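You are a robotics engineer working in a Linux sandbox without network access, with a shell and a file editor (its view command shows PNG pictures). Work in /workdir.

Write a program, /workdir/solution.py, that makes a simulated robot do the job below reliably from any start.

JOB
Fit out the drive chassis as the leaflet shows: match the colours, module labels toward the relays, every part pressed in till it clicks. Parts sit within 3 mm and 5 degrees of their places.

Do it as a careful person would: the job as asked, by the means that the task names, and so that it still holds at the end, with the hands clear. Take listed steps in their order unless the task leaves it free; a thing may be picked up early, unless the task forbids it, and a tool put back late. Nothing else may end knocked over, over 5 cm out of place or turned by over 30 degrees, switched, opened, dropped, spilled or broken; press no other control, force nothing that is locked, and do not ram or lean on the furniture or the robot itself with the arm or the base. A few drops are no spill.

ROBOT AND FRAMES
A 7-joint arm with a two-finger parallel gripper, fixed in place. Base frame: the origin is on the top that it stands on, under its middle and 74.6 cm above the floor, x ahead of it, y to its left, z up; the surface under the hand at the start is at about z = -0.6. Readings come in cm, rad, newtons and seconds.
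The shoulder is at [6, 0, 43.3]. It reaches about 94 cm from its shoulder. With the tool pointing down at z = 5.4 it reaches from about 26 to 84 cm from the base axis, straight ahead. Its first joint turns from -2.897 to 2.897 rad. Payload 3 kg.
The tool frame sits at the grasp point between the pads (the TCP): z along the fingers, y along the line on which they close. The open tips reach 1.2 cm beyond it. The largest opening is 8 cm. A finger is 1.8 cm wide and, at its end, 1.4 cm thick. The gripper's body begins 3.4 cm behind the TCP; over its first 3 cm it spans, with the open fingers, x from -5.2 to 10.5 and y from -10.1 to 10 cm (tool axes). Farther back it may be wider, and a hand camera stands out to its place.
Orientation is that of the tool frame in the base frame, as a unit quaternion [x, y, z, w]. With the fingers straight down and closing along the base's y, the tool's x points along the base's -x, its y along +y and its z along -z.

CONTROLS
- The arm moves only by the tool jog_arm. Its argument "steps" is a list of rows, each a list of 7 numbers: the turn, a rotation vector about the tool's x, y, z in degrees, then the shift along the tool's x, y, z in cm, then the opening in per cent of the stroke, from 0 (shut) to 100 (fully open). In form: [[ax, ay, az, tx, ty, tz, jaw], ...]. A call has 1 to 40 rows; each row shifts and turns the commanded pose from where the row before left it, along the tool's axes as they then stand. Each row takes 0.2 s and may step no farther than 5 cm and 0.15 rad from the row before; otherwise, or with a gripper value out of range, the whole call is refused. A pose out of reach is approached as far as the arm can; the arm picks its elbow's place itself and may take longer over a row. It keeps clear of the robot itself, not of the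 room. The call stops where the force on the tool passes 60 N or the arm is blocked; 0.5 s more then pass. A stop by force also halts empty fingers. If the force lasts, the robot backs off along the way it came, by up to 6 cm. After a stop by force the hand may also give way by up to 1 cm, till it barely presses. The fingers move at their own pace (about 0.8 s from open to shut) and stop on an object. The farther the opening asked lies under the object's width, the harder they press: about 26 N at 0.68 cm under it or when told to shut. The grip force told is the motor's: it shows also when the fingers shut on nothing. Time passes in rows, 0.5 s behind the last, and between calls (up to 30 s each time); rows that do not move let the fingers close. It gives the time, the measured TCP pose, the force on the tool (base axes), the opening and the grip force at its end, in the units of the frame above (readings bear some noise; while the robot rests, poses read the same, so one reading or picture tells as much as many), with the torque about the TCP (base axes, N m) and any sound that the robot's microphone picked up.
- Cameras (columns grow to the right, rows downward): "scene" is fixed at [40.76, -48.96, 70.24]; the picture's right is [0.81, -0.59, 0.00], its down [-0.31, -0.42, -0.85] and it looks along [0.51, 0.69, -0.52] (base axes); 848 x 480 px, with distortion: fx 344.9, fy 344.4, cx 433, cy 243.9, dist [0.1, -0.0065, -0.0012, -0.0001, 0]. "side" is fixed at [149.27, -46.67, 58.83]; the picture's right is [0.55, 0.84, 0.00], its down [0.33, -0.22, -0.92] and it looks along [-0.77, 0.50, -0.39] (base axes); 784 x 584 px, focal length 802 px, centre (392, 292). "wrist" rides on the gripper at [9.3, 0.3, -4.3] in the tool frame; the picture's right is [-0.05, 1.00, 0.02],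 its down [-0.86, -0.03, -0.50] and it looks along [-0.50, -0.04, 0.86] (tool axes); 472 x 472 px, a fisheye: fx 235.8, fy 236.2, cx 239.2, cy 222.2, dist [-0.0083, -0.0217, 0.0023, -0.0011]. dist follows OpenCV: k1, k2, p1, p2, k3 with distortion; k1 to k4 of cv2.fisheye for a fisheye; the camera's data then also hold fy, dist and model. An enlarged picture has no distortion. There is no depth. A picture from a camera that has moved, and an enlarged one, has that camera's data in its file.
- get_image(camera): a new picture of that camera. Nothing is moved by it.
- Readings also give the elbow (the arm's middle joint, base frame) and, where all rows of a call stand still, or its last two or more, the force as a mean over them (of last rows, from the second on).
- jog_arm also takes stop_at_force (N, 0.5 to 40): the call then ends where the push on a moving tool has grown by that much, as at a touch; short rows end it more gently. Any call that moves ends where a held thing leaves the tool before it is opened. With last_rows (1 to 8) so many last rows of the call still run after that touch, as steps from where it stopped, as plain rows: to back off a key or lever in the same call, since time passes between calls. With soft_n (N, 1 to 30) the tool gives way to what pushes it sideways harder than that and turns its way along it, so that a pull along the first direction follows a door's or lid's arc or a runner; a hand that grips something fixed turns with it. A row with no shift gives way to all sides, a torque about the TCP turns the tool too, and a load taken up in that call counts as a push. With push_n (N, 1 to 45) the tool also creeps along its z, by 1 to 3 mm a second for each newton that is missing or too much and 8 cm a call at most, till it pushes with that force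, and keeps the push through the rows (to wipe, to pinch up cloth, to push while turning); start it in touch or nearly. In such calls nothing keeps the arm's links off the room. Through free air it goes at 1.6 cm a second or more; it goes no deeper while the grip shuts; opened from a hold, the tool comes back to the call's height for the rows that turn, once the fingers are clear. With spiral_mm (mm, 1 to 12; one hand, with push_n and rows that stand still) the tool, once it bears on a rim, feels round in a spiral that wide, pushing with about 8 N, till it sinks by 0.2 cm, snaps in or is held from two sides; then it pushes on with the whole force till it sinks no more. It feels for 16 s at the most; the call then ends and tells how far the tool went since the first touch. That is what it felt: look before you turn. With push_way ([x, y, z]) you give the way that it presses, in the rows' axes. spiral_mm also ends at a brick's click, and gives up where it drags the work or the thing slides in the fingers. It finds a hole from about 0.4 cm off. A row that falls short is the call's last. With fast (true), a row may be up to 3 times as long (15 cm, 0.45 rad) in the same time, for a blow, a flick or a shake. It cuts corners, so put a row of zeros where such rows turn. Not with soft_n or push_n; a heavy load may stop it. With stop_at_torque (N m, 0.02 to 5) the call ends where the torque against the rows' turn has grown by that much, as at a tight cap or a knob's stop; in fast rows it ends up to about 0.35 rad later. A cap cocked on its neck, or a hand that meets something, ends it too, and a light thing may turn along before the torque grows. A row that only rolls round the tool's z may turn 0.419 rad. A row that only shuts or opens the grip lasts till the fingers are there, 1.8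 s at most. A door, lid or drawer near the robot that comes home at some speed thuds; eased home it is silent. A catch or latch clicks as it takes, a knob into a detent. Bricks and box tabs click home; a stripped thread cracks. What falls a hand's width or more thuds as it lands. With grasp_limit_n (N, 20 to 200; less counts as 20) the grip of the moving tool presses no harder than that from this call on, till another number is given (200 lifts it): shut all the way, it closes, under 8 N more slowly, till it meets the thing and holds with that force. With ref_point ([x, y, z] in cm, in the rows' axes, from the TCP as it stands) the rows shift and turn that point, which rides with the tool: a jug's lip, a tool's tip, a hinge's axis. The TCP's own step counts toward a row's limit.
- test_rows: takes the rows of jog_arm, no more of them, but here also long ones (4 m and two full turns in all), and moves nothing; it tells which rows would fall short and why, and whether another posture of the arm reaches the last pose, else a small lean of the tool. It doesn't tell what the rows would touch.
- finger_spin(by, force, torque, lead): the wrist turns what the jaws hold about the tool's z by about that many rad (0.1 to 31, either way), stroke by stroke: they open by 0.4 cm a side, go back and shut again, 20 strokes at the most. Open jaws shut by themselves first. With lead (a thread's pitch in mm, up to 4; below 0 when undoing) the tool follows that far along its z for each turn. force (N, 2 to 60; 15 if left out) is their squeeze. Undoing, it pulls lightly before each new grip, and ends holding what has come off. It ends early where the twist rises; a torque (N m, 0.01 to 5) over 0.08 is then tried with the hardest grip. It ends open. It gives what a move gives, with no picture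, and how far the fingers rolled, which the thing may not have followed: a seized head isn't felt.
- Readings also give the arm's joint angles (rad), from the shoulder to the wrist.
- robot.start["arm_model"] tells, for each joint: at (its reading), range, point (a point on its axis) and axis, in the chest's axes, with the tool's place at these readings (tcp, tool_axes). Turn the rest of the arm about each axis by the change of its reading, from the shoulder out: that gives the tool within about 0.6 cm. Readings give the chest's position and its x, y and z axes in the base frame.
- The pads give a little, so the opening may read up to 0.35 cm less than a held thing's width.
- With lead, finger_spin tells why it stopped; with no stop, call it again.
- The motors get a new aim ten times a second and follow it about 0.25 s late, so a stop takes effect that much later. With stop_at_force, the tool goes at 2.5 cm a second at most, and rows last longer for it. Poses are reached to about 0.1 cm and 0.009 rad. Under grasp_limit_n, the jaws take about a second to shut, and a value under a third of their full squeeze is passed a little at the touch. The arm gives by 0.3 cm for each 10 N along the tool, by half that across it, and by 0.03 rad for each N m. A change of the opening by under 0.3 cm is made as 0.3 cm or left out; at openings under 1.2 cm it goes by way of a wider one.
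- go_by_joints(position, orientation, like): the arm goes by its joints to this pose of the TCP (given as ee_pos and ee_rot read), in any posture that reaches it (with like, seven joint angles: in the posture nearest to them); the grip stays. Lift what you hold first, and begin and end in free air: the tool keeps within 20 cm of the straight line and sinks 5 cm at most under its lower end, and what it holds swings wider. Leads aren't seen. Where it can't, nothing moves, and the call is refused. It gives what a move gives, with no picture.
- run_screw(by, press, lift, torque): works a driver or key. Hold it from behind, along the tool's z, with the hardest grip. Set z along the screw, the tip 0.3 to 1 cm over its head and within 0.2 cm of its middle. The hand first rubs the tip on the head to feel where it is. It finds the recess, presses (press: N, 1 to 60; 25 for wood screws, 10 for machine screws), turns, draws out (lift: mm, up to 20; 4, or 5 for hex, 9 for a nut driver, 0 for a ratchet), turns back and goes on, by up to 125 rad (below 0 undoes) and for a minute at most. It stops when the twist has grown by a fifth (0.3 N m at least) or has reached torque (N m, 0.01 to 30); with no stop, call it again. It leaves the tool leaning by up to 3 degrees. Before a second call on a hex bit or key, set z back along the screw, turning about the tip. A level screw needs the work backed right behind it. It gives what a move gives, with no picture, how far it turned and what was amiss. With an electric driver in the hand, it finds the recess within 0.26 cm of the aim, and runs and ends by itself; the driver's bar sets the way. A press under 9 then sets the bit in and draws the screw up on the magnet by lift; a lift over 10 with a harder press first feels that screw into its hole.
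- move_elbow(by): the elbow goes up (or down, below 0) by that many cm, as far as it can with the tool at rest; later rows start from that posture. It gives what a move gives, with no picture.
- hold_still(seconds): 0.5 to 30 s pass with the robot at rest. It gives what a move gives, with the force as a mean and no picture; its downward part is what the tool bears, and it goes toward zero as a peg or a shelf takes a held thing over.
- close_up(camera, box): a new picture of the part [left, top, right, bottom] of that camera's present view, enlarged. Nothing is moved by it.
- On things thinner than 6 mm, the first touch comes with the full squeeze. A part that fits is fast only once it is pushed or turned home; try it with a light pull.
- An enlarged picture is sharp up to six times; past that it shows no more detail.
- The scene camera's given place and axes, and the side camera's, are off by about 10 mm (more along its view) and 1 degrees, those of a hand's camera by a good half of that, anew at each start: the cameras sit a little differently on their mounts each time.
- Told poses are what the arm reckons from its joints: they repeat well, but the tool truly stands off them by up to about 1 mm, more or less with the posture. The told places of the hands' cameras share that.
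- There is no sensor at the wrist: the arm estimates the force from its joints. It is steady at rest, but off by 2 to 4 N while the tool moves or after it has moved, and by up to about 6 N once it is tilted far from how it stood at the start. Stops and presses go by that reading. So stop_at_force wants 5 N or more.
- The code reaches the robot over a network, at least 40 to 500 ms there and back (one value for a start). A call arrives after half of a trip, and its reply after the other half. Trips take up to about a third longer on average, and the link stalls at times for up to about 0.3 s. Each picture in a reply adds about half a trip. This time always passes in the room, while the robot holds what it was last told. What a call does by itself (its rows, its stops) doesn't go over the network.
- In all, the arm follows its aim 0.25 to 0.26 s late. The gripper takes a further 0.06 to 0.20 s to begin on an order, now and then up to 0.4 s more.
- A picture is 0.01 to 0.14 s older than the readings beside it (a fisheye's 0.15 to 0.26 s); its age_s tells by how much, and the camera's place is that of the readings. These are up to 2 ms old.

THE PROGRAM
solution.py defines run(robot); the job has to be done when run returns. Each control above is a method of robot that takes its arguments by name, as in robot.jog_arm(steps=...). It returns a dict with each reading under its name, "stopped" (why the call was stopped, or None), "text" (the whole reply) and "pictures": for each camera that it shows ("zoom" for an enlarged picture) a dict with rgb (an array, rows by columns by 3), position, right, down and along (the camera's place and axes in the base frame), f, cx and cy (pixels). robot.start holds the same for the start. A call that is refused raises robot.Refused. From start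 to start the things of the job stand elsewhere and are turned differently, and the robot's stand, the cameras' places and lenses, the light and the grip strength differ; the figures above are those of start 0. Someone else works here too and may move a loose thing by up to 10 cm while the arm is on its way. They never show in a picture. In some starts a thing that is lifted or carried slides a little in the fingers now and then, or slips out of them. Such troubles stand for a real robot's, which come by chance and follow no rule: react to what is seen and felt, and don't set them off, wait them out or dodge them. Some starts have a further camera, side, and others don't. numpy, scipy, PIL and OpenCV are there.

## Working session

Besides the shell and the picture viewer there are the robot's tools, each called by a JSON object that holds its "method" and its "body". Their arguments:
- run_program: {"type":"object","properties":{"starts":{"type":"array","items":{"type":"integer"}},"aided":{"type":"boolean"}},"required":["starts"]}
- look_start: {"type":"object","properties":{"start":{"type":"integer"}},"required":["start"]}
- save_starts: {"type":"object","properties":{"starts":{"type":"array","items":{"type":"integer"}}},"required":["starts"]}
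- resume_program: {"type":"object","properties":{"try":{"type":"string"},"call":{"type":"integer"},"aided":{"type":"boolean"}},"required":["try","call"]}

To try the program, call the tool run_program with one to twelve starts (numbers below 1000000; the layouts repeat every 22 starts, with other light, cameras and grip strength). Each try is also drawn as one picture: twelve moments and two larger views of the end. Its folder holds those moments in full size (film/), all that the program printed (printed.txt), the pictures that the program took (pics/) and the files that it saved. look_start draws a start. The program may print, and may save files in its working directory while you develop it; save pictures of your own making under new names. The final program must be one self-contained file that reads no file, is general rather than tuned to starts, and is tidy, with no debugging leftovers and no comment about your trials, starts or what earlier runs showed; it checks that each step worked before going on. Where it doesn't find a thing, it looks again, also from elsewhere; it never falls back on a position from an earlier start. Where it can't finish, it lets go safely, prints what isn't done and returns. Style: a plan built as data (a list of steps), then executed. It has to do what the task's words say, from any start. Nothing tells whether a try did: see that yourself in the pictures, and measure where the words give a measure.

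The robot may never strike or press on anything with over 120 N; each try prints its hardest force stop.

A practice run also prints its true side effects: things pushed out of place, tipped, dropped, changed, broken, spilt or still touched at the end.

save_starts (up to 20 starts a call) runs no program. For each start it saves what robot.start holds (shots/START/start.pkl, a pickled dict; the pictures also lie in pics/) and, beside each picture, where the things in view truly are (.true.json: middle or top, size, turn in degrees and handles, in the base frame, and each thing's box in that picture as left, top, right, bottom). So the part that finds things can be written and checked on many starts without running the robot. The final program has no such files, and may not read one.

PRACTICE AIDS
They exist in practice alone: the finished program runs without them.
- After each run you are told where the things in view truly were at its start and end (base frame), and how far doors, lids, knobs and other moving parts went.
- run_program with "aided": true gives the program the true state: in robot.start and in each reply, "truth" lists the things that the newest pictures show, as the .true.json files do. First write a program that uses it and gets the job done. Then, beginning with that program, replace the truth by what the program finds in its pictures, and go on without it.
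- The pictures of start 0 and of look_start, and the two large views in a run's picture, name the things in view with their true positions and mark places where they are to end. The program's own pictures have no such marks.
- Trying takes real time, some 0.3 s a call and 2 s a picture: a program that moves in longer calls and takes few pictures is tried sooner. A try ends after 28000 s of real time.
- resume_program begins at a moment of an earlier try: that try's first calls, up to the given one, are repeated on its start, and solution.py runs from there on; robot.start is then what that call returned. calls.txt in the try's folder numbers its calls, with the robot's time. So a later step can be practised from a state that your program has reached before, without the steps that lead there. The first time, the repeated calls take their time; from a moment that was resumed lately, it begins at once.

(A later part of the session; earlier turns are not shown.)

```bash
cd /workdir/dev && cat src/70_scene.py src/90_job.py
```

```text
# ---------------------------------------------------------------- what is known of the bench

SURVEY = [(bearing, 46, 0, 25) for bearing in (-10, 22, 54, 86)] + [(bearing, 58, 180, 34) for bearing in (74, 44, 14, -16)]
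WIDER_SURVEY = [(bearing, 44, 90, 10) for bearing in (-45, -10, 25, 60, 95)]
REACHES = (0.8, 0.55, 0.4, 0.25, 0.15, 0.1, 0.07)


def slab(top):
    return Boxes(pose(at=(0, 0, top - 20)), (300, 300, 20))


class Bench:
    """Finds the fixtures and chooses places to look from."""

    def __init__(self, arm):
        self.arm = arm
        self.scale = 0.965
        self.fixtures = [Thing(kind, kind, seated=True) for kind in ("leaflet", "chassis", *TRAY_SLOTS)]
        self.leaflet, self.chassis, *self.trays = self.fixtures
        self.parts = []
        self.overview = []
        self.palette = None
        self.maps = {}
        self.from_edge = None
        self.resize(1.0)

    @property
    def table(self):
        return self.leaflet.T[2, 3]

    def resize(self, factor):
        self.scale *= factor
        self.leaflet.shape, self.chassis.shape = leaflet_shape(), chassis_shape(self.scale)
        for tray in self.trays:
            tray.shape = tray_shape(self.scale, tray.kind)

    def things(self, *left_out):
        return sum((thing.boxes() for thing in self.fixtures + self.parts
                    if thing.T is not None and thing not in left_out), ROBOT_STAND)

    def obstacles(self, *left_out):
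        return self.things(*left_out) + slab(self.table)

    def planned(self):
        """The room that the modules take up once they and their plugs are in."""
        block = Shape(self.scale, 1.0)
        block.solid(2 * MODULE_X[-1] + 2.6, span(MODULE_Y, 6.4), (0, 8.0))
        block.solid(2 * MODULE_X[-1] + 1.6, span(MODULE_Y + PLUG_ON_MODULE[1], 3.2), (0, 9.9))
        return block.solids.moved(self.chassis.T)

    def sweep(self, stations):
        """Pictures of the whole bench from high above it."""
        arm, views = self.arm, []
        foot = arm.model.shoulder * (1, 1, 0)
        known = all(thing.T is not None for thing in self.fixtures)
        obstacles = self.things() + slab(self.table + 10) if known else ROBOT_STAND + slab(29)
        for bearing, radius, yaw, pitch in stations:
            way = heading(bearing * DEG)
            eye = foot + radius * way + 52 * Z
            if arm.travel(arm.with_camera_at(eye, arm.facing_down(eye, yaw, pitch)), obstacles):
                arm.settle()
                views += [arm.wide_view(), arm.close_view(foot + 40 * way, 20), arm.close_view(foot + 70 * way, 25)]
        return views

    def set_mount(self, error, views):
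        self.arm.mount_error = error
        for view in views:
            view.camera = view.told @ error

    def search_fixtures(self, views, features):
        """The fixtures' rough poses."""
        def fits(thing, guesses, screens):
            return [fit_pose(thing.shape, T, views, screens, (1.0, 0.7, 0.5), LEVEL) for T in guesses]

        def merit(choice):
            overlaps = sum(gap(A, B)[0] < 15 for (A, _), (B, _) in itertools.combinations(choice, 2))
            return sum(agreement for _, agreement in choice) - overlaps

        leaflet = max(fits(self.leaflet, locate_leaflet(features), ROBOT_STAND), key=lambda fit: fit[1])[0]
        tall = ROBOT_STAND + self.leaflet.shape.solids.moved(leaflet)
        options = [fits(thing, locate(thing.shape, views, tall), tall) for thing in self.fixtures[1:]]
        return [leaflet] + [T for T, _ in max(itertools.product(*options), key=merit)]

    def place_fixtures(self, views):
        """Calibrates the camera on the views and finds the fixtures in them. Tells whether all are there."""
        error, features = triangulate(views)
        self.set_mount(error, views)
        found = self.search_fixtures(views, features)
        for thing, T in zip(self.fixtures, found):
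            thing.T = shifted(T, (found[2][2, 3] - T[2, 3]) * Z)
        for reach in (0.5, 0.4, 0.3, 0.25, 0.2, 0.15, 0.1, 0.08):
            factor, change = adjust(self.fixtures, views, reach)
            self.resize(factor)
            self.set_mount(self.arm.mount_error @ change, views)
        return all(self.agreement(thing, views) > 0.7 for thing in self.fixtures)

    def agreement(self, thing, views):
        return fit_pose(thing.shape, thing.T, views, self.things(thing), (0.5,), LEVEL)[1]

    def find_fixtures(self):
        self.arm.jog(shifted(self.arm.aim, Z * max(0, 42 - self.arm.tool[2, 3])), 4)
        for stations in (SURVEY, WIDER_SURVEY):
            self.overview += self.sweep(stations)
            if self.place_fixtures(self.overview) and self.place_fixtures(self.overview + self.chassis_views()):
                return
        raise Setback("the chassis, a tray or the leaflet wasn't found")

    def relocate(self, holder, T):
        """Gives a thing a new pose, and moves along what is seated in it. Gives the change."""
        change, carried = T @ inverse(holder.T), [holder]
        for thing in carried:
            thing.T = change @ thing.T
            carried += [part for part in self.parts if part.seated and part.holder is thing]
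        return change

    def refit(self, holder, views, held=None):
        """Fits a level thing anew, near where it was. Gives the change of its pose."""
        screens = self.things(holder, held).near(holder.T[:3, 3], 30)
        fits = [fit_pose(holder.shape, holder.T, views, screens, REACHES[first:], LEVEL) for first in (4, 2, 0)]
        T, agreement = max(fits, key=lambda fit: fit[1])
        if agreement < 0.5:
            raise Setback(f"the {holder.name} isn't where it was")
        return self.relocate(holder, T)

    def resurvey(self, stations):
        """Looks over the whole bench again. Follows fixtures that were moved, and forgets parts that are gone."""
        views = self.sweep(stations)
        if any(self.agreement(thing, views) < 0.7 for thing in self.fixtures) and stations is SURVEY:
            before = [thing.T for thing in self.fixtures]
            found = self.search_fixtures(views, triangulate(views)[1])
            for thing, T, was in zip(self.fixtures, found, before):
                self.relocate(thing, shifted(T, (was[2, 3] - T[2, 3]) * Z))
        for part in self.parts:
            if part.T is not None and not part.seated and colour_share(part, part.T, views, self.things(part), self.palette) < 0.2:
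                part.T = None
        self.map_colours(views)

    def viewpoints(self, point, distance, leans):
        """Tool poses from which the camera sees the point, and the directions from the point to it."""
        arm = self.arm
        sights = np.array([Z] + [unit(Z + slope * heading(angle * DEG)) for slope in (0.35, 0.7) for angle in range(0, 360, 30)])
        rivals = [part for part in self.parts if part.T is not None and np.linalg.norm(part.T[:3, 3] - point) < 1.5]
        sights = sights[(self.things(*rivals).first_hit(point, sights) > distance) | (sights[:, 2] == 1)]
        axes = np.array([arm.facing_down(point, yaw, *lean) for yaw in range(0, 360, 45) for lean in leans])
        sight, axis = (index.ravel() for index in np.indices((len(sights), len(axes))))
        looking = -(sights[sight, None] @ axes[axis])[:, 0]
        clear = (looking @ arm.mount[:3, 2] > np.cos(33 * DEG)) & (looking[:, 0] > -0.55)
        return arm.with_camera_at(point + distance * sights[sight[clear]], axes[axis[clear]]), sights[sight[clear]]

    def visit(self, tools, costs):
        """Takes the arm to the cheapest of these poses above the work that it can reach. Gives its index, or None."""
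        arm, obstacles = self.arm, self.things() + slab(self.table + 8)
        roomy = np.flatnonzero(room_for(hand_boxes(arm.width) + arm.load, tools, obstacles).min(1) > 1.5)
        order = roomy[np.argsort(costs[roomy])]
        for chosen in np.split(order, range(40, len(order), 40)) if len(order) else ():
            postures, strain = arm.model.postures(tools[chosen], obstacles, arm.joints)
            for i in np.argsort(costs[chosen] + strain)[:min(3, np.isfinite(strain).sum())]:
                if arm.travel(tools[chosen[i]], obstacles, postures[i]):
                    arm.settle()
                    return chosen[i]
        return None

    def chassis_views(self):
        """Looks at the chassis with the hand turned and leant in many ways, which fixes the camera's mount."""
        middle = apply(self.chassis.T, 5 * Z)
        tools, _ = self.viewpoints(middle, 21, [(0, 0), (-30, 0), (40, 0), (0, 35), (0, -35)])
        costs, views = np.zeros(len(tools)), []
        for _ in range(8):
            if (visited := self.visit(tools, costs)) is None:
                break
            costs += 4 * np.exp(dot(tools[:, :3, :3], tools[visited, :3, :3]).sum(1) - 3)
            views.append(self.arm.close_view(apply(self.chassis.T, 2 * Z), 11))
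        return views

    def look_round(self, point, radius):
        """Yields close pictures of a place: from above, then from well separated directions."""
        arm = self.arm
        tools, sights = self.viewpoints(point, 20, [(0, 0), (-25, 0), (25, 0), (45, 0)])
        costs = 0.3 * (3 - dot(tools[:, :3, :3], arm.tool[:3, :3]).sum(1)) + 3 * (1 + tools[:, 2, 2])
        for steepness in itertools.chain([-20], itertools.repeat(3)):
            if (visited := self.visit(tools, costs + steepness * sights[:, 2])) is None:
                return
            costs += 8 * np.exp(8 * (sights @ sights[visited] - 1))
            yield arm.close_view(point, radius)

    def colours_at(self, points, screens):
        """What the overview shows at these points, wherever it sees them."""
        found = []
        for view in self.overview:
            pixels = view.project(points)
            seen = view.shows(pixels) & ((screens + view.hand).first_hit(view.eye, points - view.eye) > 0.995)
            found.append(sample(view.rgb, pixels[seen]))
        return np.concatenate(found)

    def learn_palette(self):
        grid = np.array(list(itertools.product(np.arange(-20, 21), np.arange(-14, 15), [0])))
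        paper = self.colours_at(apply(self.leaflet.T @ LEAFLET_FACE, grid + 15 * Y), self.things())
        paper = paper[(paper.min(1) > np.median(paper.min(1))) & (paper.max(1) < 250)]
        mat = self.colours_at(apply(self.chassis.T, 1.5 * grid), self.things())
        tray = self.colours_at(apply(self.trays[0].T, 0.4 * grid + TRAY_TOP * Z), self.things())
        self.palette = Palette(*(np.median(colours, 0) for colours in (paper, mat, tray)))

    def map_colours(self, views):
        """Lays the views on the map at the heights that parts reach to, leaving out the leaflet."""
        screens = ROBOT_STAND + self.trays[0].boxes() + self.trays[1].boxes()
        self.maps = {height: [] for height in (1.3, 2.4, 3.6, 4.8, 6.4)}
        for view, (height, layers) in itertools.product(views, self.maps.items()):
            laid, weight = from_above(view, view.rgb, self.table + height, screens, self.leaflet.boxes().grown(0.3))
            seen = weight > 0.3
            layers.append((seen, laid[seen], weight[seen] ** 2 * (1 if view.fisheye is None else 0.3)))

    def colour_map(self, colour, height):
        """How much of the colour each cell of the map shows, and whether it was seen."""
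        total, weights = np.zeros((2,) + MAP_CELLS.shape[:2])
        for seen, rgb, weight in self.maps[height]:
            total[seen] += weight * self.palette.likeness(colour, rgb)
            weights[seen] += weight
        return total / (weights + 0.05), weights / (weights + 0.05)

    def spots(self, part, count, lost_at=None):
        """Places that have a patch of the part's colour and size and no other part, the best first."""
        size, heights = (1.7, (2.4, 6.4)) if part.kind == "module" else (0.6, (1.3, 2.4, 3.6, 4.8))
        found = []
        for height in heights:
            share, seen = self.colour_map(part.colour, height)
            middle, around, counted = (cv2.GaussianBlur(layer ** 2, (0, 0), times * size / CELL)
                                       for layer, times in ((share, 1), (share, 3), (seen, 3)))
            response = middle - 1.5 * around / (counted + 0.01)
            for cell in peaks(response, 30, 1.5):
                foot = np.array([*MAP_CELLS[cell], self.table])
                under = [thing for thing in self.fixtures if thing.boxes().distances(foot[None] + Z).min() < 0]
                middle = 0.6 * height if part.kind == "module" else 3.0 if under or height > 3 else 1.1
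                likely = 1 if lost_at is None else 1 + 4 * np.exp(-np.linalg.norm((foot - lost_at)[:2]) / 12)
                found.append((response[cell] * likely * (0.2 if self.chassis in under else 1), foot + middle * Z))
        taken, chosen = self.things(part, *self.fixtures).grown(0.3), []
        for response, point in sorted(found, key=lambda spot: -spot[0]):
            if (response > 0.002 and np.isinf(taken.first_hit(point + 60 * Z, -Z[None])[0])
                    and all(np.linalg.norm(point - other) > 1 + 2 * size for other in chosen)):
                chosen.append(point)
        return chosen[:count]

    def fit_part(self, part, T, views, reaches=None, stiffness=FREE):
        """Fits the part from this pose. Gives its pose and a score from 0 to 1 by edges, colour and support."""
        screens = self.things(part).near(T[:3, 3], 30)
        reaches = reaches or REACHES[0 if part.kind == "module" else 2:]
        sharpest = max(view.resolution(T[:3, 3]) for view in views)
        T, agreement = fit_pose(part.shape, T, views, screens, np.maximum(reaches, 1.5 / sharpest), stiffness)
        sunk = -room_for(part.shape.solids[:1], T, self.obstacles(*self.parts)).min()
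        colour = colour_share(part, T, views, screens, self.palette)
        return T, agreement * min(1, colour / 0.5) * np.clip(1.25 - sunk, 0, 1)

    def track(self, part, expected, views, stiffness=FREE, slid=False):
        """Fits the part near where it is expected, from more guesses the worse it fits. Gives its pose and score."""
        def merit(fit):
            return fit[1] - np.dot(gap(fit[0], expected), (0.06, 0.002))

        def around(T, shift, angle, count):
            sight, across = unit(T[:3, 3] - views[-1].eye), self.arm.tool[:3, 1]
            ways = np.c_[[angle * across * (stiffness is FREE), 0 * Z, 0 * Z], [0 * Z, shift * sight, shift * np.cross(sight, across)]]
            steps = np.unique(np.array(list(itertools.product(range(-count, count + 1), repeat=3))) @ ways, axis=0)
            return [self.fit_part(part, nudged(T, step), views, REACHES[4 - count:], stiffness) for step in steps]

        best = max((self.fit_part(part, expected, views, REACHES[first:], stiffness) for first in (4, 2, 1)), key=merit)
        for shift, enough in ((0.25, 0.86), (0.7, 0.75)):
            if best[1] < enough or gap(best[0], expected)[0] > 0.3:
                best = max([best] + around(best[0], shift, 0.4 * shift, 1), key=merit)
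        if best[1] < 0.75 and slid:
            best = max([best] + around(expected, 0.3 * part.shape.high[2], 0.2, 3), key=merit)
        return best if best[1] > 0.86 else max([best] + around(best[0], 0.3, 0.12, 1), key=merit)

    def recognise(self, part, point, views):
        """Searches the views for the part near the point, however it lies. Gives its pose and score."""
        best = pose(at=point), 0.0
        for resting in (True, False, True):
            if best[1] < 0.85:
                guesses = rough_poses(part.shape, orientations(part.kind, resting), best[0][:3, 3] if resting else point,
                                      views, partial(self.palette.likeness, part.colour), 5)
                best = max([best] + [self.fit_part(part, T, views) for T in guesses], key=lambda fit: fit[1])
        return best

    def inspect(self, part, point):
        """Looks closely for the part near the point, and notes its pose. Tells whether it is there."""
        sights = self.look_round(point, np.linalg.norm(part.shape.high) + 2)
        views, T, score = list(itertools.islice(sights, 2)), None, 0
        if views and part.T is not None:
            T, score = self.fit_part(part, part.T, views)
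        if views and score < 0.85:
            T, score = max((T, score), self.recognise(part, point, views), key=lambda fit: fit[1])
        if 0.3 < score < 0.85:
            views += itertools.islice(sights, 1)
            T, score = max(self.track(part, T, views), self.recognise(part, T[:3, 3], views), key=lambda fit: fit[1])
        part.T = T if score > 0.7 else None
        return part.T is not None

    def search(self, part, count, lost_at=None):
        return any(self.inspect(part, point) for point in self.spots(part, count, lost_at))

    def find(self, part):
        """Finds the part where it was, else on new maps of the bench."""
        lost_at = None if part.T is None else part.T[:3, 3]
        if lost_at is not None and self.inspect(part, lost_at):
            return
        for stations, count in ((SURVEY, 5), (WIDER_SURVEY, 8)):
            self.resurvey(stations)
            if self.search(part, count, lost_at):
                return
        raise Setback("it wasn't found")

    def find_parts(self):
        self.learn_palette()
        self.map_colours(self.overview)
        mat = cv2.erode((self.colour_map("mat", 1.3)[0] > 0.6).astype(np.uint8), np.ones((5, 5)))
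        outline = max(cv2.findContours(mat, cv2.RETR_EXTERNAL, cv2.CHAIN_APPROX_SIMPLE)[0], key=cv2.contourArea)
        mat = cv2.fillConvexPoly(np.zeros_like(mat), cv2.convexHull(outline), 1)
        self.from_edge = CELL * cv2.distanceTransform(mat, cv2.DIST_L2, 5)
        shapes = {part.kind: part_shape(self.scale, part.kind) for part in self.parts}
        for part in self.parts:
            part.shape = shapes[part.kind]
        for part in sorted(self.parts, key=lambda part: (part.colour not in TINTS, -part.shape.high.prod())):
            self.search(part, 4)


# ---------------------------------------------------------------- the job

MODULE_COLOURS, FUSE_COLOURS = ("white", "orange", "yellow", "teal"), ("red", "blue")
MOST_MOVES, MOST_SETBACKS = 16, 6


def kit(chassis, module_colours, fuse_colours):
    """The parts in the leaflet's order."""
    modules = [Thing(f"{colour} module", "module", colour, chassis, (x, MODULE_Y, 4.8))
               for colour, x in zip(module_colours, MODULE_X)]
    return (modules
            + [Thing(f"{module.colour} plug", "plug", module.colour, module, PLUG_ON_MODULE) for module in modules]
            + [Thing(f"relay K{i}", "relay", "grey", chassis, (x, FRONT_Y, 3.78)) for i, x in enumerate(RELAY_X, 1)]
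            + [Thing(f"{colour} fuse", "fuse", colour, chassis, (x, FRONT_Y, 3.28)) for colour, x in zip(fuse_colours, FUSE_X)]
            + [Thing("battery", "battery", "purple", chassis, (BATTERY_X, FRONT_Y, 3.25))])


def work_on(bench, part, done, seating):
    """Moves the part on till done() holds, recovering from setbacks as long as there is hope."""
    handler, setbacks, upset = Handler(bench, part), 0, False
    for _ in range(MOST_MOVES):
        try:
            if upset:
                handler.recover()
                upset = False
            if done() or setbacks > MOST_SETBACKS:
                return
            if not handler.advance(seating) and not (seating and move_neighbour(bench, part)):
                raise Setback("there is no way to take it")
        except Setback as why:
            print(f"{part.name}: {why}")
            setbacks, upset = setbacks + 1, True
            if setbacks > MOST_SETBACKS + 1:
                return


def move_aside(bench, part):
    first = part.T
    work_on(bench, part, lambda: part.T is not None and gap(part.T, first)[0] > 6, seating=False)


def move_neighbour(bench, part):
    """Moves aside a loose part that keeps the hand from this one. Tells whether there was one."""
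    blocker = Planner(bench, part).blocker()
    if blocker:
        move_aside(bench, blocker)
    return bool(blocker)


def clear_away(bench, part):
    work_on(bench, part, lambda: part.T is None or not Planner(bench, part).in_the_way(), seating=False)


def fit(bench, part):
    if part.holder.seated:
        work_on(bench, part, lambda: part.seated, seating=True)


def review(bench):
    """Looks over the chassis, and closely at any part that doesn't show in its seat."""
    views = list(itertools.islice(bench.look_round(apply(bench.chassis.T, 5 * Z), 12), 3))
    bench.refit(bench.chassis, views)
    for part in bench.parts:
        if part.seated:
            T, score = bench.fit_part(part, part.T, views)
            if not (score > 0.6 and part.at_seat(T)):
                part.seated = bench.inspect(part, part.T[:3, 3]) and part.at_seat(part.T)


def withdraw(bench):
    bench.arm.grip(Arm.STROKE)
    bench.sweep(SURVEY[1:2])


def run(robot):
    bench = Bench(Arm(robot))
    bench.parts = kit(bench.chassis, MODULE_COLOURS, FUSE_COLOURS)
    fitting = [(fit, part) for part in bench.parts]
    plan = [(Bench.find_fixtures,), (Bench.find_parts,), *[(clear_away, part) for part in bench.parts[1:]],
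            *fitting, (review,), *fitting, (withdraw,)]
    try:
        for step, *arguments in plan:
            step(bench, *arguments)
    except Setback as why:
        print(f"Stopped: {why}")
    missing = [part.name for part in bench.parts if not part.seated]
    print("Not done: " + ", ".join(missing) if missing else "All parts are in.")
```

```bash
cd /workdir/dev && cat src/80_planning.py; cat h.py; cat D.py; cat S.py; cat lg; cat ed.py
```

```text
# ---------------------------------------------------------------- choosing grips and places

PAD = np.array(list(itertools.product(np.linspace(-0.8, 0.8, 9), [0], np.linspace(-0.5, 1.1, 9))))
PAD_MIDDLE, PAD_AREA = 0.3, 3.24
EXTRA_MOVE, AWKWARD = 3.0, 4.0
OVERTRAVEL = 0.25
EASY_REACH = 55
TAKING, LEAVING = {1.6: 0, 1.0: 0.4, 0.6: 1.5}, {1.2: 0, 0.7: 0.2, 0.35: 1.0}


@dataclass
class Grips:
    """Ways to hold a part: tool poses in its frame, its width there, the opening to come with, the area held, costs."""
    tools: np.ndarray
    widths: np.ndarray
    openings: np.ndarray
    areas: np.ndarray
    costs: np.ndarray

    def __getitem__(self, chosen):
        return Grips(*(column[chosen] for column in vars(self).values()))

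    def charged(self, extra):
        """These grips at a further cost, without those for which it is infinite."""
        return replace(self, costs=self.costs + extra)[np.isfinite(extra)]


def groups_of(rows):
    """The first of each kind of equal rows, and each row's kind."""
    _, first, kinds = np.unique(np.round(rows).astype(int), axis=0, return_index=True, return_inverse=True)
    return first, kinds


def grips_across(shape, axis):
    """Tool poses that close along this axis of the part, from all round it; its width there; the areas held."""
    solids = shape.solids
    high, low = solids.reach(axis).max(), -solids.reach(-axis).max()
    across = np.arange(-6, 7) * 0.16 * (shape.high[0] + 0.5)
    along = np.arange(-3, 4) * 0.46 * np.sqrt(shape.high[2])
    spots = ([0], along[2:5], along[1:]) if axis[0] else (across, [0], along[1:]) if axis[1] else (across, along[3:5], [0])
    first = with_up(axis, [0])[0, 0]
    axes = np.concatenate([turn(np.outer(np.arange(0, 360, 7.5) * DEG, axis))
                           @ np.column_stack([np.cross(way, first), way, first]) for way in (axis, -axis)])
    middles = np.array(list(itertools.product(*spots)))[:, None] + (high + low) / 2 * axis
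    tools = pose(axes, middles - PAD_MIDDLE * axes[:, :, 2]).reshape(-1, 4, 4)
    tools = tools[room_for(hand_boxes(high - low)[6:], tools, solids).min(1) > 0.3]

    pads = (PAD @ tools[:, :3, :3].transpose(0, 2, 1) + tools[:, None, :3, 3]).reshape(-1, 3)
    areas = PAD_AREA
    for way in (axis, -axis):
        faces = [solids[i] for i in np.flatnonzero(solids.reach(way) > solids.reach(way).max() - 0.17)]
        touched = [face.distances(pads + np.outer((face.poses[0, :3, 3] - pads) @ axis, axis))[0] < 0 for face in faces]
        areas = np.minimum(areas, PAD_AREA * np.any(touched, 0).reshape(len(tools), -1).mean(1))
    return tools[areas > 0.2], high - low, areas[areas > 0.2]


@cache
def grips_for(shape, kind):
    """Grips on a part's opposite faces. Those from top to foot hold poorly and are a last resort."""
    sets = [grips_across(shape, axis) for axis in (X, Y, Z)]
    if kind == "battery":
        tools, width, areas = sets[0]
        middle = np.abs(tools[:, 1, 3] + PAD_MIDDLE * tools[:, 1, 2]) < 0.1
        sets[:2] = [(spin @ tools[middle], width, 2 * areas[middle]) for spin in pose(with_up(Z, range(0, 180, 15)))]
    tools, widths, areas = zip(*sets)
    tools, widths, areas = np.concatenate(tools), np.repeat(widths, [len(a) for a in areas]), np.concatenate(areas)
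    lever = np.linalg.norm(tools[:, :3, 3] + PAD_MIDDLE * tools[:, :3, 2], axis=1)
    return Grips(tools, widths, widths + 1.0, areas, 1.2 / areas + 0.2 * lever + AWKWARD * np.abs(tools[:, 2, 1]))


def tightness(tools, openings, obstacles, boxes=slice(None)):
    """A cost for how close the hand comes to the obstacles, infinite where it would touch them."""
    costs, fingers = np.zeros(len(tools)), (np.arange(len(hand_boxes(0).poses)) < 6)[boxes]
    for opening in np.unique(openings):
        chosen = openings == opening
        spare = room_for(hand_boxes(opening)[boxes], tools[chosen], obstacles, 1.6) - np.where(fingers, 0.08, 0.2)
        costs[chosen] = np.where(spare < 0, np.inf, 2 * np.exp(-spare.clip(0) / np.where(fingers, 0.12, 0.35))).max(1)
    return costs


def best_openings(tools, widths, margins, obstacles):
    """How far to open the fingers at each of these poses, and what their tightness costs."""
    openings, costs = widths + 0.0, np.full(len(tools), np.inf)
    for margin, extra in margins.items():
        chosen = np.flatnonzero(costs > extra)
        tried = np.minimum(widths[chosen] + margin, Arm.STROKE)
        cost = tightness(tools[chosen], tried, obstacles) + extra
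        better = cost <= costs[chosen]
        openings[chosen[better]], costs[chosen[better]] = tried[better], cost[better]
    return openings, costs


@dataclass
class Goal:
    """Poses that a part may be put in, and what it costs to finish from each. A holder has a hole for it."""
    poses: np.ndarray
    costs: np.ndarray
    floor: float
    holder: Thing = None


@dataclass
class Move:
    cost: float
    grip: Grips
    T: np.ndarray
    holder: Thing


class Planner:
    """Plans the next move of a part: into its seat, else to stand it up, else to lay it where it can be stood up."""

    def __init__(self, bench, part, shunned=()):
        self.bench, self.part, self.shunned = bench, part, shunned
        overhang = [bench.leaflet.boxes()[0].moved(pose(at=-depth * Z)) for depth in (4, 8, 12)]
        self.things, self.table = sum(overhang, bench.things(part)), slab(bench.table)
        self.grips = grips_for(part.shape, part.kind)

    def strain(self, tools):
        """The arm's cost for these tool poses, which similar poses share; more near poses that have failed."""
        if not len(tools):
            return np.zeros(0)
        model = self.bench.arm.model
        stretch = np.maximum(np.linalg.norm(tools[:, :3, 3] - model.shoulder, axis=1) - 82, 0) ** 2 / 5
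        first, kinds = groups_of(np.c_[20 * tools[:, :3, 1], 20 * tools[:, :3, 2], stretch])
        costs = model.postures(tools[first], self.things + self.table)[1][kinds]
        for T in self.shunned:
            costs += 4 * np.exp(8 * (dot(tools[:, :3, :3], T[:3, :3]).sum(1) - 3) - np.linalg.norm(tools[:, :3, 3] - T[:3, 3], axis=1) / 5)
        return costs

    def face_up(self, direction):
        """The part's direction that points up when it rests on the face most nearly opposite to this one."""
        face = max((X, -X, Y, -Y, Z, -Z), key=direction.dot)
        return unit(face + abs(face[0]) * SLOPE_WHEN_LYING.get(self.part.kind, 0) * Z)

    def picks(self, things):
        """The grips with which the part can be taken from where it is, among these things."""
        T, grips = self.part.T, self.grips
        grips = grips[grips.tools[:, :3, 2] @ T[2, :3] < -0.45]
        grips = grips.charged(tightness(T @ grips.tools, grips.openings, self.table))
        openings, costs = best_openings(T @ grips.tools, grips.widths, TAKING, things)
        grips = replace(grips, openings=openings).charged(costs)
        tools = T @ grips.tools
        return grips.charged(self.strain(tools) + 1 + tools[:, 2, 2])

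    def price(self, grips, goal):
        """The cost of each grip at each pose of the goal. Only the likelier grips are worked out."""
        prices = np.full((len(grips.costs), len(goal.poses)), np.inf)
        tools = goal.poses[0] @ grips.tools
        likely = np.flatnonzero(tools[:, 2, 2] < -0.45)
        tools, openings = tools[likely], grips.widths[likely] + 0.9
        floor = slab(goal.floor)
        overhanging = 1 + tightness(tools, openings, floor, slice(8)) + tightness(tools, openings, self.table)
        guess = grips.costs[likely] + np.minimum(tightness(tools, openings, floor), overhanging)
        kinds = groups_of(np.c_[20 * tools[:, :3, 1], 20 * tools[:, :3, 2]])[1]
        for kind in np.unique(kinds):
            guess[kinds == kind] += 0.3 * guess[kinds == kind].argsort().argsort()
        likely = likely[guess.argsort()[:min(400 // len(goal.poses), np.isfinite(guess).sum())]]

        tools = (goal.poses @ grips.tools[likely, None]).reshape(-1, 4, 4)
        costs = best_openings(tools, np.repeat(grips.widths[likely], len(goal.poses)), LEAVING, self.things + self.table)[1]
        costs[np.isfinite(costs)] += self.strain(tools[np.isfinite(costs)])
        prices[likely] = costs.reshape(-1, len(goal.poses)) + grips.costs[likely, None] + goal.costs
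        return prices

    def free_spots(self, count):
        """Roomy points on the mat and on the trays' tops, well within reach, and their costs."""
        bench, radius = self.bench, np.linalg.norm(self.part.shape.high[1:])
        cells = MAP_CELLS[::3, ::3][bench.from_edge[::3, ::3] > 10]
        points = np.c_[cells, np.full(len(cells), bench.table)]
        room = sum((thing.boxes() for thing in bench.trays), Boxes()).distances(points + Z).min(0) - radius
        for tray in bench.trays:
            local = apply(inverse(tray.T), points)[:, :2] / bench.scale
            slots = np.array(TRAY_SLOTS[tray.kind])
            from_slots = (np.abs(local[:, None] - slots[:, :2]) - slots[:, 2:] / 2).max(2).min(1)
            on_top = (np.abs(local) < np.array([10, 13]) - radius).all(1) & (from_slots > min(radius, 3))
            points[on_top, 2], room[on_top] = bench.table + tray.shape.high[2], np.inf
        others = bench.things(self.part, *bench.trays)
        room = np.minimum(room, others.distances(points + Z).min(0) - radius)
        tall = (others + bench.planned()).distances(points + 8 * Z).min(0)
        overhead = (ROBOT_STAND + bench.leaflet.boxes()).distances(points + 12 * Z).min(0)
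        costs = (((np.linalg.norm(cells - bench.arm.model.shoulder[:2], axis=1) - EASY_REACH) / 13) ** 2
                 + 3 * np.exp(-tall / 7) + 4 * np.exp(-overhead / 12) + 4 * np.exp(-room / 2)
                 + 0.012 * np.linalg.norm(points - self.part.T[:3, 3], axis=1)
                 + 0.012 * np.linalg.norm(points - bench.chassis.T[:3, 3], axis=1) + np.where(room > 2.5, 0, np.inf))
        for _ in range(count):
            best = costs.argmin()
            if np.isfinite(costs[best]):
                yield points[best], costs[best]
                costs[np.linalg.norm(points - points[best], axis=1) < 9] = np.inf

    def rests(self, up):
        """Goals on free flat spots, with this direction of the part pointing up."""
        height, turns = self.part.shape.solids.reach(-up).max(), with_up(up, range(0, 360, 30))
        return [Goal(pose(turns, point + height * Z), np.full(len(turns), cost), point[2])
                for point, cost in self.free_spots(3)]

    def stands(self):
        """Goals in which the part stands. A fuse's blade is too thin for that without a slot."""
        if self.part.kind != "fuse":
            return self.rests(Z)
        bench, goals = self.bench, []
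        tray, others = bench.trays[1], bench.things(self.part, *bench.fixtures)
        for x, y, width, _ in NARROW_SLOTS:
            poses = self.part.poses_in(tray, (x, y, TRAY_TOP + FUSE_SHOULDER))
            cost = 0.5 / width + 3 * np.exp(-bench.planned().distances(poses[:1, :3, 3]).min() / 7)
            if others.distances(poses[:1, :3, 3]).min() > 1.6:
                goals.append(Goal(poses, np.full(2, cost), bench.table + tray.shape.high[2], tray))
        return goals

    def leading_to(self, goals, next_goals, grips):
        """The goals, charged with the cost of going on from them to the next goals by these grips."""
        if not goals or not next_goals:
            return []
        grips = grips[grips.tools[:, :3, 2] @ goals[0].poses[0, 2, :3] < -0.45]
        grips = grips[np.isfinite(tightness(goals[0].poses[0] @ grips.tools, grips.openings, slab(goals[0].floor)))]
        onward = np.min([self.price(grips, goal).min(1) for goal in next_goals], 0)
        grips = grips.charged(onward - grips.costs + EXTRA_MOVE)
        return [replace(goal, costs=self.price(grips, goal).min(0, initial=np.inf)) for goal in goals]

    def for_seating(self, grips):
        """The grips that can push the part home: from above, best on its broad sides and over its foot."""
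        foot = (0, MODULE_FOOT_Y * (self.part.kind == "module"))
        lean, aside = 1 + grips.tools[:, 2, 2], np.linalg.norm(grips.tools[:, :2, 3] - foot, axis=1)
        endwise = np.abs(grips.tools[:, 1, 1]) * (self.part.kind != "battery")
        return grips.charged(np.where(lean < 0.16, 20 * lean + aside + 2.5 * endwise + 2 / grips.areas - 2 / PAD_AREA, np.inf))

    def stages(self, grips, seating):
        """Yields the grips and goals for one move, each stage a move farther from the seat than the last."""
        part, firm = self.part, self.grips[self.grips.costs < AWKWARD]
        seat = part.seats() if part.holder.seated else part.poses_in(self.bench.chassis, np.add(part.holder.place, part.place))
        rim = seat[0, 2, 3] + part.shape.low[2] + FOOT_LENGTH[part.kind] * self.bench.scale
        seat = [Goal(shifted(seat, -OVERTRAVEL * Z), np.zeros(len(seat)), rim, part.holder)]
        if seating:
            yield self.for_seating(grips), seat
        stands = self.leading_to(self.stands(), seat, self.for_seating(firm))
        yield grips, stands
        up = part.T[2, :3]
        yield grips, [goal for side in (X, -X) if side @ up > -0.5
                      for goal in self.leading_to(self.rests(self.face_up(side)), stands, firm)]
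        yield grips, [replace(goal, costs=goal.costs + 10 * EXTRA_MOVE) for goal in self.rests(self.face_up(up))]

    def choose(self, grips, seating=True):
        """The best move with one of these grips, or None."""
        best = None
        for usable, goals in self.stages(grips, seating) if len(grips.costs) else ():
            for goal in goals if len(usable.costs) else ():
                prices = self.price(usable, goal)
                grip, place = np.unravel_index(prices.argmin(), prices.shape)
                if prices[grip, place] < (best.cost if best else np.inf):
                    T = shifted(goal.poses[place], OVERTRAVEL * Z * (goal.holder is self.part.holder))
                    best = Move(prices[grip, place], usable[grip], T, goal.holder)
            if best and best.cost < min((goal.costs.min() for goal in goals), default=0) + grips.costs.min() + 2 * EXTRA_MOVE:
                break
        return best

    def touches(self):
        """Tool poses that put the shut fingertips on top of the part, and their costs."""
        boxes, middle = self.part.boxes(), self.part.T[:3, 3]
        tools, costs = [], []
        for aside in [0 * X] + [0.45 * self.part.shape.high[1] * heading(angle * DEG) for angle in range(0, 360, 60)]:
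            depth = boxes.first_hit(middle + aside + 9 * Z, -Z[None])[0]
            for pitch in (0, -20, 20, -40, -55) if depth < 10 else ():
                axes = with_up(-Z, range(0, 360, 15)) @ turn(Y * pitch * DEG)
                lowest = np.c_[-0.9 * np.sign(axes[:, 2, 0].round(3)), np.zeros(len(axes)), np.full(len(axes), 1.2)]
                tools += list(pose(axes, middle + aside + (9 - depth) * Z - dot(axes, lowest[:, None])))
< truncated 31 characters >itch) / 25 + 1.5 * aside.any()] * len(axes)
        tools = np.reshape(tools, (-1, 4, 4))
        costs = costs + tightness(tools, np.zeros(len(tools)), self.things + self.table)
        return tools[np.isfinite(costs)], costs[np.isfinite(costs)] + self.strain(tools[np.isfinite(costs)])

    def slides(self):
        """Straight free ways along which the part can slide, and how awkward it is to take at their ends."""
        part, up = self.part, self.face_up(self.part.T[2, :3])
        ways = np.array([np.outer(np.arange(0, 13, 0.5), heading(angle * DEG)) for angle in range(0, 360, 10)])
        room = room_for(part.shape.solids, pose(at=ways + 0.3 * Z) @ part.T, self.things).min(2)
        free = np.minimum.accumulate(room, 1) > min(0.2, room[0, 0] - 0.06)
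        ways, room = ways[:, 3::3][free[:, 3::3]], room[:, 3::3][free[:, 3::3]]
        flat = nudged(part.T, np.r_[np.cross(part.T[:3, :3] @ up, Z), 0 * Z])
        grips = self.grips[(self.grips.costs < AWKWARD) & (self.grips.tools[:, :3, 2] @ up < -0.85)]
        grips = grips[np.argsort(grips.costs)]
        grips = grips[groups_of(np.c_[2 * grips.tools[:, :3, 1], 3 * grips.tools[:, :3, 2]])[0]]
        tools = (pose(at=ways + 1.0 * Z)[:, None] @ flat @ grips.tools).reshape(-1, 4, 4)
        taking = tightness(tools, np.tile(np.minimum(grips.widths + 2.4, 9), len(ways)), self.things.grown(0.4))
        ends = part.T[:3, 3] + ways
        reach, before = (np.abs(np.linalg.norm((at - self.bench.arm.model.shoulder)[..., :2], axis=-1) - EASY_REACH)
                         for at in (ends, part.T[:3, 3]))
        reach[reach > max(24, before - 3)] = np.inf
        return ways, (taking.reshape(len(ways), len(grips.costs)).min(1, initial=8) + 2 * np.exp(-room / 1.5)
                      + 3 * np.exp(-self.things.distances(ends + 7 * Z).min(0) / 8)
                      + 0.5 * np.maximum(reach - 21, 0) + 0.12 * np.linalg.norm(ways, axis=1))

    def drag(self, worst):
        """The best pose and way for dragging the part under the fingertips, or None if that costs more than worst."""
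        (tools, costs), (ways, awkwardness), best = self.touches(), self.slides(), None
        tools, costs = tools[np.isfinite(costs)], costs[np.isfinite(costs)]
        for i in awkwardness.argsort()[:40]:
            if awkwardness[i] + 0.5 * costs.min(initial=np.inf) < worst:
                steps = np.linspace(0, ways[i], int(np.linalg.norm(ways[i])) + 2)[1:]
                total = costs + np.max([tightness(shifted(tools, step), 0 * costs, self.things) for step in steps], 0)
                total[np.isfinite(total)] += self.strain(shifted(tools[np.isfinite(total)], ways[i]))
                if awkwardness[i] + 0.5 * total.min() < worst:
                    worst, best = awkwardness[i] + 0.5 * total.min(), (tools[total.argmin()], ways[i])
        return best

    def blocker(self):
        """The loose part that is most in the way of taking this one, if any is near."""
        part = self.part
        loose = [other for other in self.bench.parts if other is not part and other.T is not None
                 and not other.seated and gap(other.T, part.T)[0] < 15]
        grips = self.picks(self.bench.things(part, *loose))
        if not len(grips.costs):
            return min(loose, key=lambda other: gap(other.T, part.T)[0], default=None)
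        grip = grips[grips.costs.argmin()]
        return min(loose, key=lambda other: room_for(hand_boxes(grip.openings), part.T @ grip.tools, other.boxes()).min(), default=None)

    def in_the_way(self):
        """Whether the part touches the chassis, or would be hard to take once the modules stand beside it."""
        part, planned = self.part, self.bench.planned()
        if room_for(part.shape.solids, shifted(part.T, -0.6 * Z), self.bench.chassis.boxes()).min() < -0.1:
            return True
        return (room_for(part.shape.solids, part.T, planned, 10.0).min() < 10
                and self.picks(self.things + planned).costs.min(initial=np.inf) > AWKWARD)


import pickle, time, traceback, os
np.set_printoptions(precision=2,suppress=True,linewidth=250)
class H:
    n=0; pic=0; bench=None; log=None; t0=time.time(); events=[]; truth={}
def L(*a):
    if H.log: print(f'[{H.n}]',*a,file=H.log,flush=True)
def P(T): return 'None' if T is None else f'{T[:3,3]} up{T[2,:3]}'
class Spy:
    def __init__(s,r): s.r=r; s.start=r.start; s.Refused=r.Refused; s.f=open('replies.pkl','wb'); s.keep('start',r.start)
    def keep(s,n,rep):
        t=rep.get('truth') or []
        for x in (t.get('things',[]) if isinstance(t,dict) else t):
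            key=(x['name'],tuple(x['centre']),x.get('yaw'),x.get('tilt'))
            if key not in H.truth: H.truth[key]=1; L('   truth',*key)
        rep=dict(rep); rep['pictures']={k:dict(p,rgb=cv2.imencode('.png',p['rgb'],[cv2.IMWRITE_PNG_COMPRESSION,1])[1].ravel()) for k,p in (rep.get('pictures') or {}).items()}
        pickle.dump((n,rep),s.f); s.f.flush()
    def __getattr__(s,n):
        def f(**k):
            H.n+=1
            try: rep=getattr(s.r,n)(**k)
            except s.Refused as e: L('   REFUSED',n,str(e)[:200]); pickle.dump((n,{'refused':str(e)}),s.f); raise
            s.keep(n,rep)
            if 'ee_pos' in rep:
                H.F=max(getattr(H,'F',0),rep['force'][2])
                o={a:b for a,b in k.items() if a in ('stop_at_force','push_n','spiral_mm')}
                txt=' '.join(l.split(';')[0].replace('the force on the tool changed by as much as was asked','touch') for l in rep['text'].split('\n') if l.split(':')[0] not in rep or l[:5] in ('heard','stopp'))
                L('   .',n[:3],len(k.get('steps',())),*o.values(),np.array(rep['ee_pos']),'F',np.round(rep['force']),'w',rep['grip_width'],round(rep['finger_force']),txt[:260])
            return rep
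        return f
def wrap(cls,name,before=None,after=None):
    f=getattr(cls,name)
    def g(self,*a,**k):
        c=before(self,*a,**k) if before else None
        r=f(self,*a,**k)
        if after: after(self,r,c,*a,**k)
        return r
    setattr(cls,name,g)
def saym(p,m):
    if m is None: return 'NONE'
    t=p.T@m.grip.tools; u=m.T@m.grip.tools; ax=abs(m.grip.tools[:3,1]); sg=lambda t:'%+d'%(np.degrees(np.arccos(min(1,-t[2,2])))*np.sign(t[2,0]))
    return f"{'xyz'[ax.argmax()]}{sg(t)}/{sg(u)} o{m.grip.openings-m.grip.widths:.1f} w{m.grip.widths:.2f}>{'seat' if m.holder is p.holder else 'slot' if m.holder else 'stand' if m.T[2,2]>.9 else 'lie'}:{m.cost:.0f} tcp{m.grip.tools[:3,3]} to{m.T[:3,3]}"
def D(A,B,R=np.eye(3)): return f'd{(A[:3,3]-B[:3,3])@R} r{np.round(turn_vector(A[:3,:3]@B[:3,:3].T)@R/DEG,1)}'
def note(self,*a): L('SETBACK',*a); H.events.append(f'{H.n}'+('s' if 'left the tool' in a[0] else 'R' if 'refused' in a[0] else ':'+str(a[0])[-16:]))
Setback.__init__=lambda self,*a:(note(self,*a),Exception.__init__(self,*a))[1]
wrap(Bench,'__init__',after=lambda s,*a:setattr(H,'bench',s))
wrap(Bench,'find_fixtures',after=lambda s,*a:L('FIXTURES',round(s.scale,3),round(s.table,2),[P(t.T)[:20] for t in s.fixtures],round(time.time()-H.t0)))
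wrap(Bench,'fit_part',after=lambda s,r,*a,**k:setattr(H,'score',max(r[1],getattr(H,'score',0))))
def z(*a,**k): H.score=0
wrap(Bench,'inspect',z,lambda s,r,c,p,x:L('INSPECT',p.name,x,round(H.score,2),P(p.T)))
wrap(Planner,'choose',after=lambda s,r,*a,**k:L('PLAN',s.part.name,saym(s.part,r),round(time.time()-H.t0)))
wrap(Handler,'sight',lambda s,*a:(z(),s.part.T)[1],lambda s,r,c,*a:L('  sight',round(H.score,2),D(s.part.T,c)))
wrap(Handler,'measure',lambda s,*a:(z(),s.arm.tool@inverse(s.grip.tools))[1],lambda s,r,c,*a:L('  measure',round(H.score,2),D(s.part.T,c,s.arm.tool[:3,:3]),P(s.part.T)))
wrap(Planner,'drag',after=lambda s,r,c,w:L('DRAG',s.part.name,round(w,1),r and (P(r[0]),r[1])))
wrap(Handler,'check_seated',lambda s:z(),lambda s,*a:L('  CHECK',s.part.name,s.part.seated,round(H.score,2)))
wrap(Handler,'push',lambda s,*a:setattr(H,'F',0),lambda s,r,c,g,*a:L('  push',r,s.arm.clicked,'peak',H.F,'left %.2f'%(s.arm.tool[2,3]-g[2,3])))
_fp=fit_pose
def fit_pose(*a,**k):
    r=_fp(*a,**k); H.agree=max(r[1],getattr(H,'agree',0)); H.last=(a,r); return r
wrap(Bench,'refit',lambda s,h,*a:(setattr(H,'agree',0),h.T)[1],lambda s,r,c,h,*a:L('  refit',h.name,round(H.agree,2),D(h.T,c)))
wrap(Handler,'let_go',after=lambda s,*a:L('  let go at',P(s.part.T),'in holder',(inverse(s.part.holder.T)@s.part.T)[:3,3]/s.bench.scale-s.part.place,'click',s.arm.clicked))
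wrap(Arm,'develop',after=lambda s,r,*a:setattr(r,'n',H.n))
def snap(label,thing,T,views):
    b=H.bench; things=b.fixtures+b.parts
    pickle.dump(dict(n=H.n,label=label,i=things.index(thing),T=T,Ts=[t.T for t in things],seated=[t.seated for t in things],scale=b.scale,tool=b.arm.tool,joints=b.arm.joints,width=b.arm.width,mount=b.arm.mount_error,
        views=[dict(v.__dict__,rgb=None,hand=(v.hand.poses,v.hand.halves)) for v in views],palette=vars(b.palette),edge=None if H.edge else b.from_edge),H.snaps); H.snaps.flush(); H.edge=True
H.edge=False; H.snapped=-1
def snap_fit(s,part,T,views,*a,**k):
    if H.snapped!=H.n:
        names=[f.name for f in traceback.extract_stack()]
        H.snapped=H.n; snap(([n for n in ('sight','measure','inspect','check_seated') if n in names]+['other'])[0],part,T,views)
wrap(Bench,'fit_part',snap_fit)
wrap(Bench,'refit',lambda s,h,views,*a:snap('refit',h,h.T,views))
wrap(Planner,'__init__',lambda s,b,p,*a:snap('plan',p,p.T,[]))
_run=run
def run(robot):
    H.log=open('log.txt','w'); H.snaps=open('snaps.pkl','wb')
    import contextlib
    try:
        with contextlib.redirect_stdout(H.log): _run(Spy(robot))
    except Exception: L(traceback.format_exc()); print(traceback.format_exc()[-300:])
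    print(H.n,round(time.time()-H.t0),''.join('+' if p.seated else '-' for p in H.bench.parts),' '.join(H.events)[:300])
from S import *
from rp import *
class Run:
    def __init__(s,name):
        s.name=name; s.R=replies(name); s.snaps=loadall(f'/workdir/runs/{name}/snaps.pkl'); s.start=unpack(s.R[0][1]); s.shapes={}
    def at(s,n,label=None): return [x for x in s.snaps if x['n']<=n and (label is None or x['label']==label)][-1]
    def view(s,d):
        v=View.__new__(View); v.__dict__.update(d); v.hand=Boxes(*d['hand']); v.rgb=list(unpack(s.R[d['n']][1])['pictures'].values())[0]['rgb']; return v
    def bench(s,x):
        b=Bench(Arm(s)); b.resize(x['scale']/b.scale); b.parts=kit(b.chassis,MODULE_COLOURS,FUSE_COLOURS); a=b.arm
        a.tool=a.aim=x['tool']; a.joints=x['joints']; a.width=x['width']; a.mount_error=x['mount']
        for p in b.parts: p.shape=s.shapes.setdefault(p.kind,part_shape(b.scale,p.kind))
        for t,T,k in zip(b.fixtures+b.parts,x['Ts'],x['seated']): t.T=T; t.seated=k
        b.palette=Palette.__new__(Palette); vars(b.palette).update(x['palette']); b.from_edge=s.snaps[0]['edge']
        return b,(b.fixtures+b.parts)[x['i']],[s.view(d) for d in x['views']]
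    def truth(s,n,thing,T):
        t=s.R[n][1].get('truth') or []; t=[x for x in (t.get('things',[]) if isinstance(t,dict) else t) if thing.kind in x['name']]
        return min(t,key=lambda x:np.linalg.norm(x['centre']-T[:3,3]),default=None)
def show(ims,cols=4,w=380,labels=None): montage(ims,'/workdir/pics/m1.png',cols,w,labels)
import build
open('/workdir/dev/sol.py','w').write(build.source())
from sol import *
import sol, pickle, time, glob, sys
from mont import montage
np.set_printoptions(precision=3,suppress=True,linewidth=200)
def draw(view,items,screens=Boxes(),up=1,col=(255,0,255)):
    im=cv2.resize(view.rgb[...,::-1].copy(),None,fx=up,fy=up,interpolation=cv2.INTER_CUBIC)
    for shape,T in items:
        m=match_edges(shape,T,view,screens,0.05)
        for u in (view.project(apply(T,m.points))+.5)*up-.5: cv2.circle(im,(int(u[0]*16),int(u[1]*16)),14,col,-1,cv2.LINE_AA,4)
    return im

def load_views(recs):
    vs=[]
    for d in recs:
        v=View.__new__(View); v.__dict__.update(d)
        if v.rgb.ndim<3: v.rgb=cv2.imdecode(v.rgb,1)
        h=hand_boxes(d['width']).moved(d['tool']); v.hand=Boxes(h.poses[:7],h.halves[:7]).grown(0.1); vs.append(v)
    return vs

RUNS={int(r.split('start')[1]):r for r in sorted(glob.glob('/workdir/runs/*')) if glob.glob(r+'/data.pkl')}
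def data(k): return pickle.load(open(RUNS[k]+'/data.pkl','rb'))
def true_table(d): return np.median([t['foot_top_z'][0] for t in d['truth'] if 'chassis' in t['name']])
def true_scale(d): return np.mean([t['size'][0]/24 for t in d['truth'] if t['name']=='drive chassis'])
class FakeArm: mount_error=np.eye(4)
def bench(k):
    d=data(k); b=Bench(FakeArm()); b.overview=load_views(d['survey']); b.cs=load_views(d.get('chassis',[]))
    b.close=[(x,load_views(v)) for x,v in d['parts']]; b.truth=d['truth']
    Ts,s,D=pickle.load(open(RUNS[k]+'/fix.pkl','rb')); b.resize(s/b.scale); b.set_mount(D,b.overview+b.cs+[v for _,vs in b.close for v in vs])
    for t,T in zip(b.fixtures,Ts): t.T=T
    return b
def kind_colour(n):
    k=[k for k in ('relay','module','plug','fuse','battery') if k in n][0]
    return k,{'relay':'grey','battery':'purple'}.get(k,n.split()[0])
def make_parts(b):
    sh={k:part_shape(b.scale,k) for k in ('module','plug','relay','fuse','battery')}; C=('white','orange','yellow','teal')
    L=[('module',c) for c in C]+[('plug',c) for c in C]+[('relay','grey')]*3+[('fuse','red'),('fuse','blue'),('battery','purple')]
    b.parts=[Thing(f'{c} {k}',k,c,sh[k]) for k,c in L]
def sym_gap(kind,A,B):
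    if kind=='battery': return np.linalg.norm(A[:3,3]-B[:3,3]),np.degrees(np.arccos(min(1,A[:3,2]@B[:3,2])))
    return min([gap(A,B)]+([gap(A@pose(turn(Z*np.pi)),B)] if kind!='module' else []),key=lambda g:g[1])
import truth
def planning_bench(k):
    b=bench(k); b.arm.model=Kinematics(truth.start(k%22)); b.learn_palette(); b.parts=kit(b.chassis,MODULE_COLOURS,FUSE_COLOURS)
    b.search=lambda *p:None; b.find_parts()
    for p,T in zip(b.parts,pickle.load(open(RUNS[k]+'/parts.pkl','rb'))): p.T=T
    return b
def say(p,m):
    if m is None: return 'NONE'
    t=p.T@m.grip.tools; u=m.T@m.grip.tools; ax=abs(m.grip.tools[:3,1]); sg=lambda t:'%+d'%(np.degrees(np.arccos(-t[2,2]))*np.sign(t[2,0]))
    return f"{'xyz'[ax.argmax()]}{sg(t)}/{sg(u)}{'' if m.grip.openings-m.grip.widths>1.2 else '!' if m.grip.openings-m.grip.widths>.7 else '!!'}>{'seat' if m.holder is p.holder else 'slot' if m.holder else 'stand' if m.T[2,2]>.9 else 'lie'}:{m.cost:.0f}"
#!/bin/bash
# lg run from to [pattern-to-drop]
awk -v a=$2 -v b=$3 '{n=substr($1,2,length($1)-2)+0; if(substr($1,1,1)!="[") n=m; m=n; if(n>=a&&n<=b) print}' /workdir/runs/$1/log.txt | grep -vE "${4:-ZZZZ}" | sed 's/  */ /g' | cut -c1-${W:-170}
class Ed:
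    def __init__(s,p): import glob; s.p=glob.glob('/workdir/dev/src/'+p+'*')[0] if p[0].isdigit() else p; s.s=open(s.p).read()
    def r(s,a,b): assert s.s.count(a)==1,(s.s.count(a),a); s.s=s.s.replace(a,b); open(s.p,'w').write(s.s); return s
    def cut(s,a,b,new):
        i=s.s.index(a); j=s.s.index(b,i) if b else len(s.s); s.s=s.s[:i]+new+s.s[j:]; open(s.p,'w').write(s.s); return s
```

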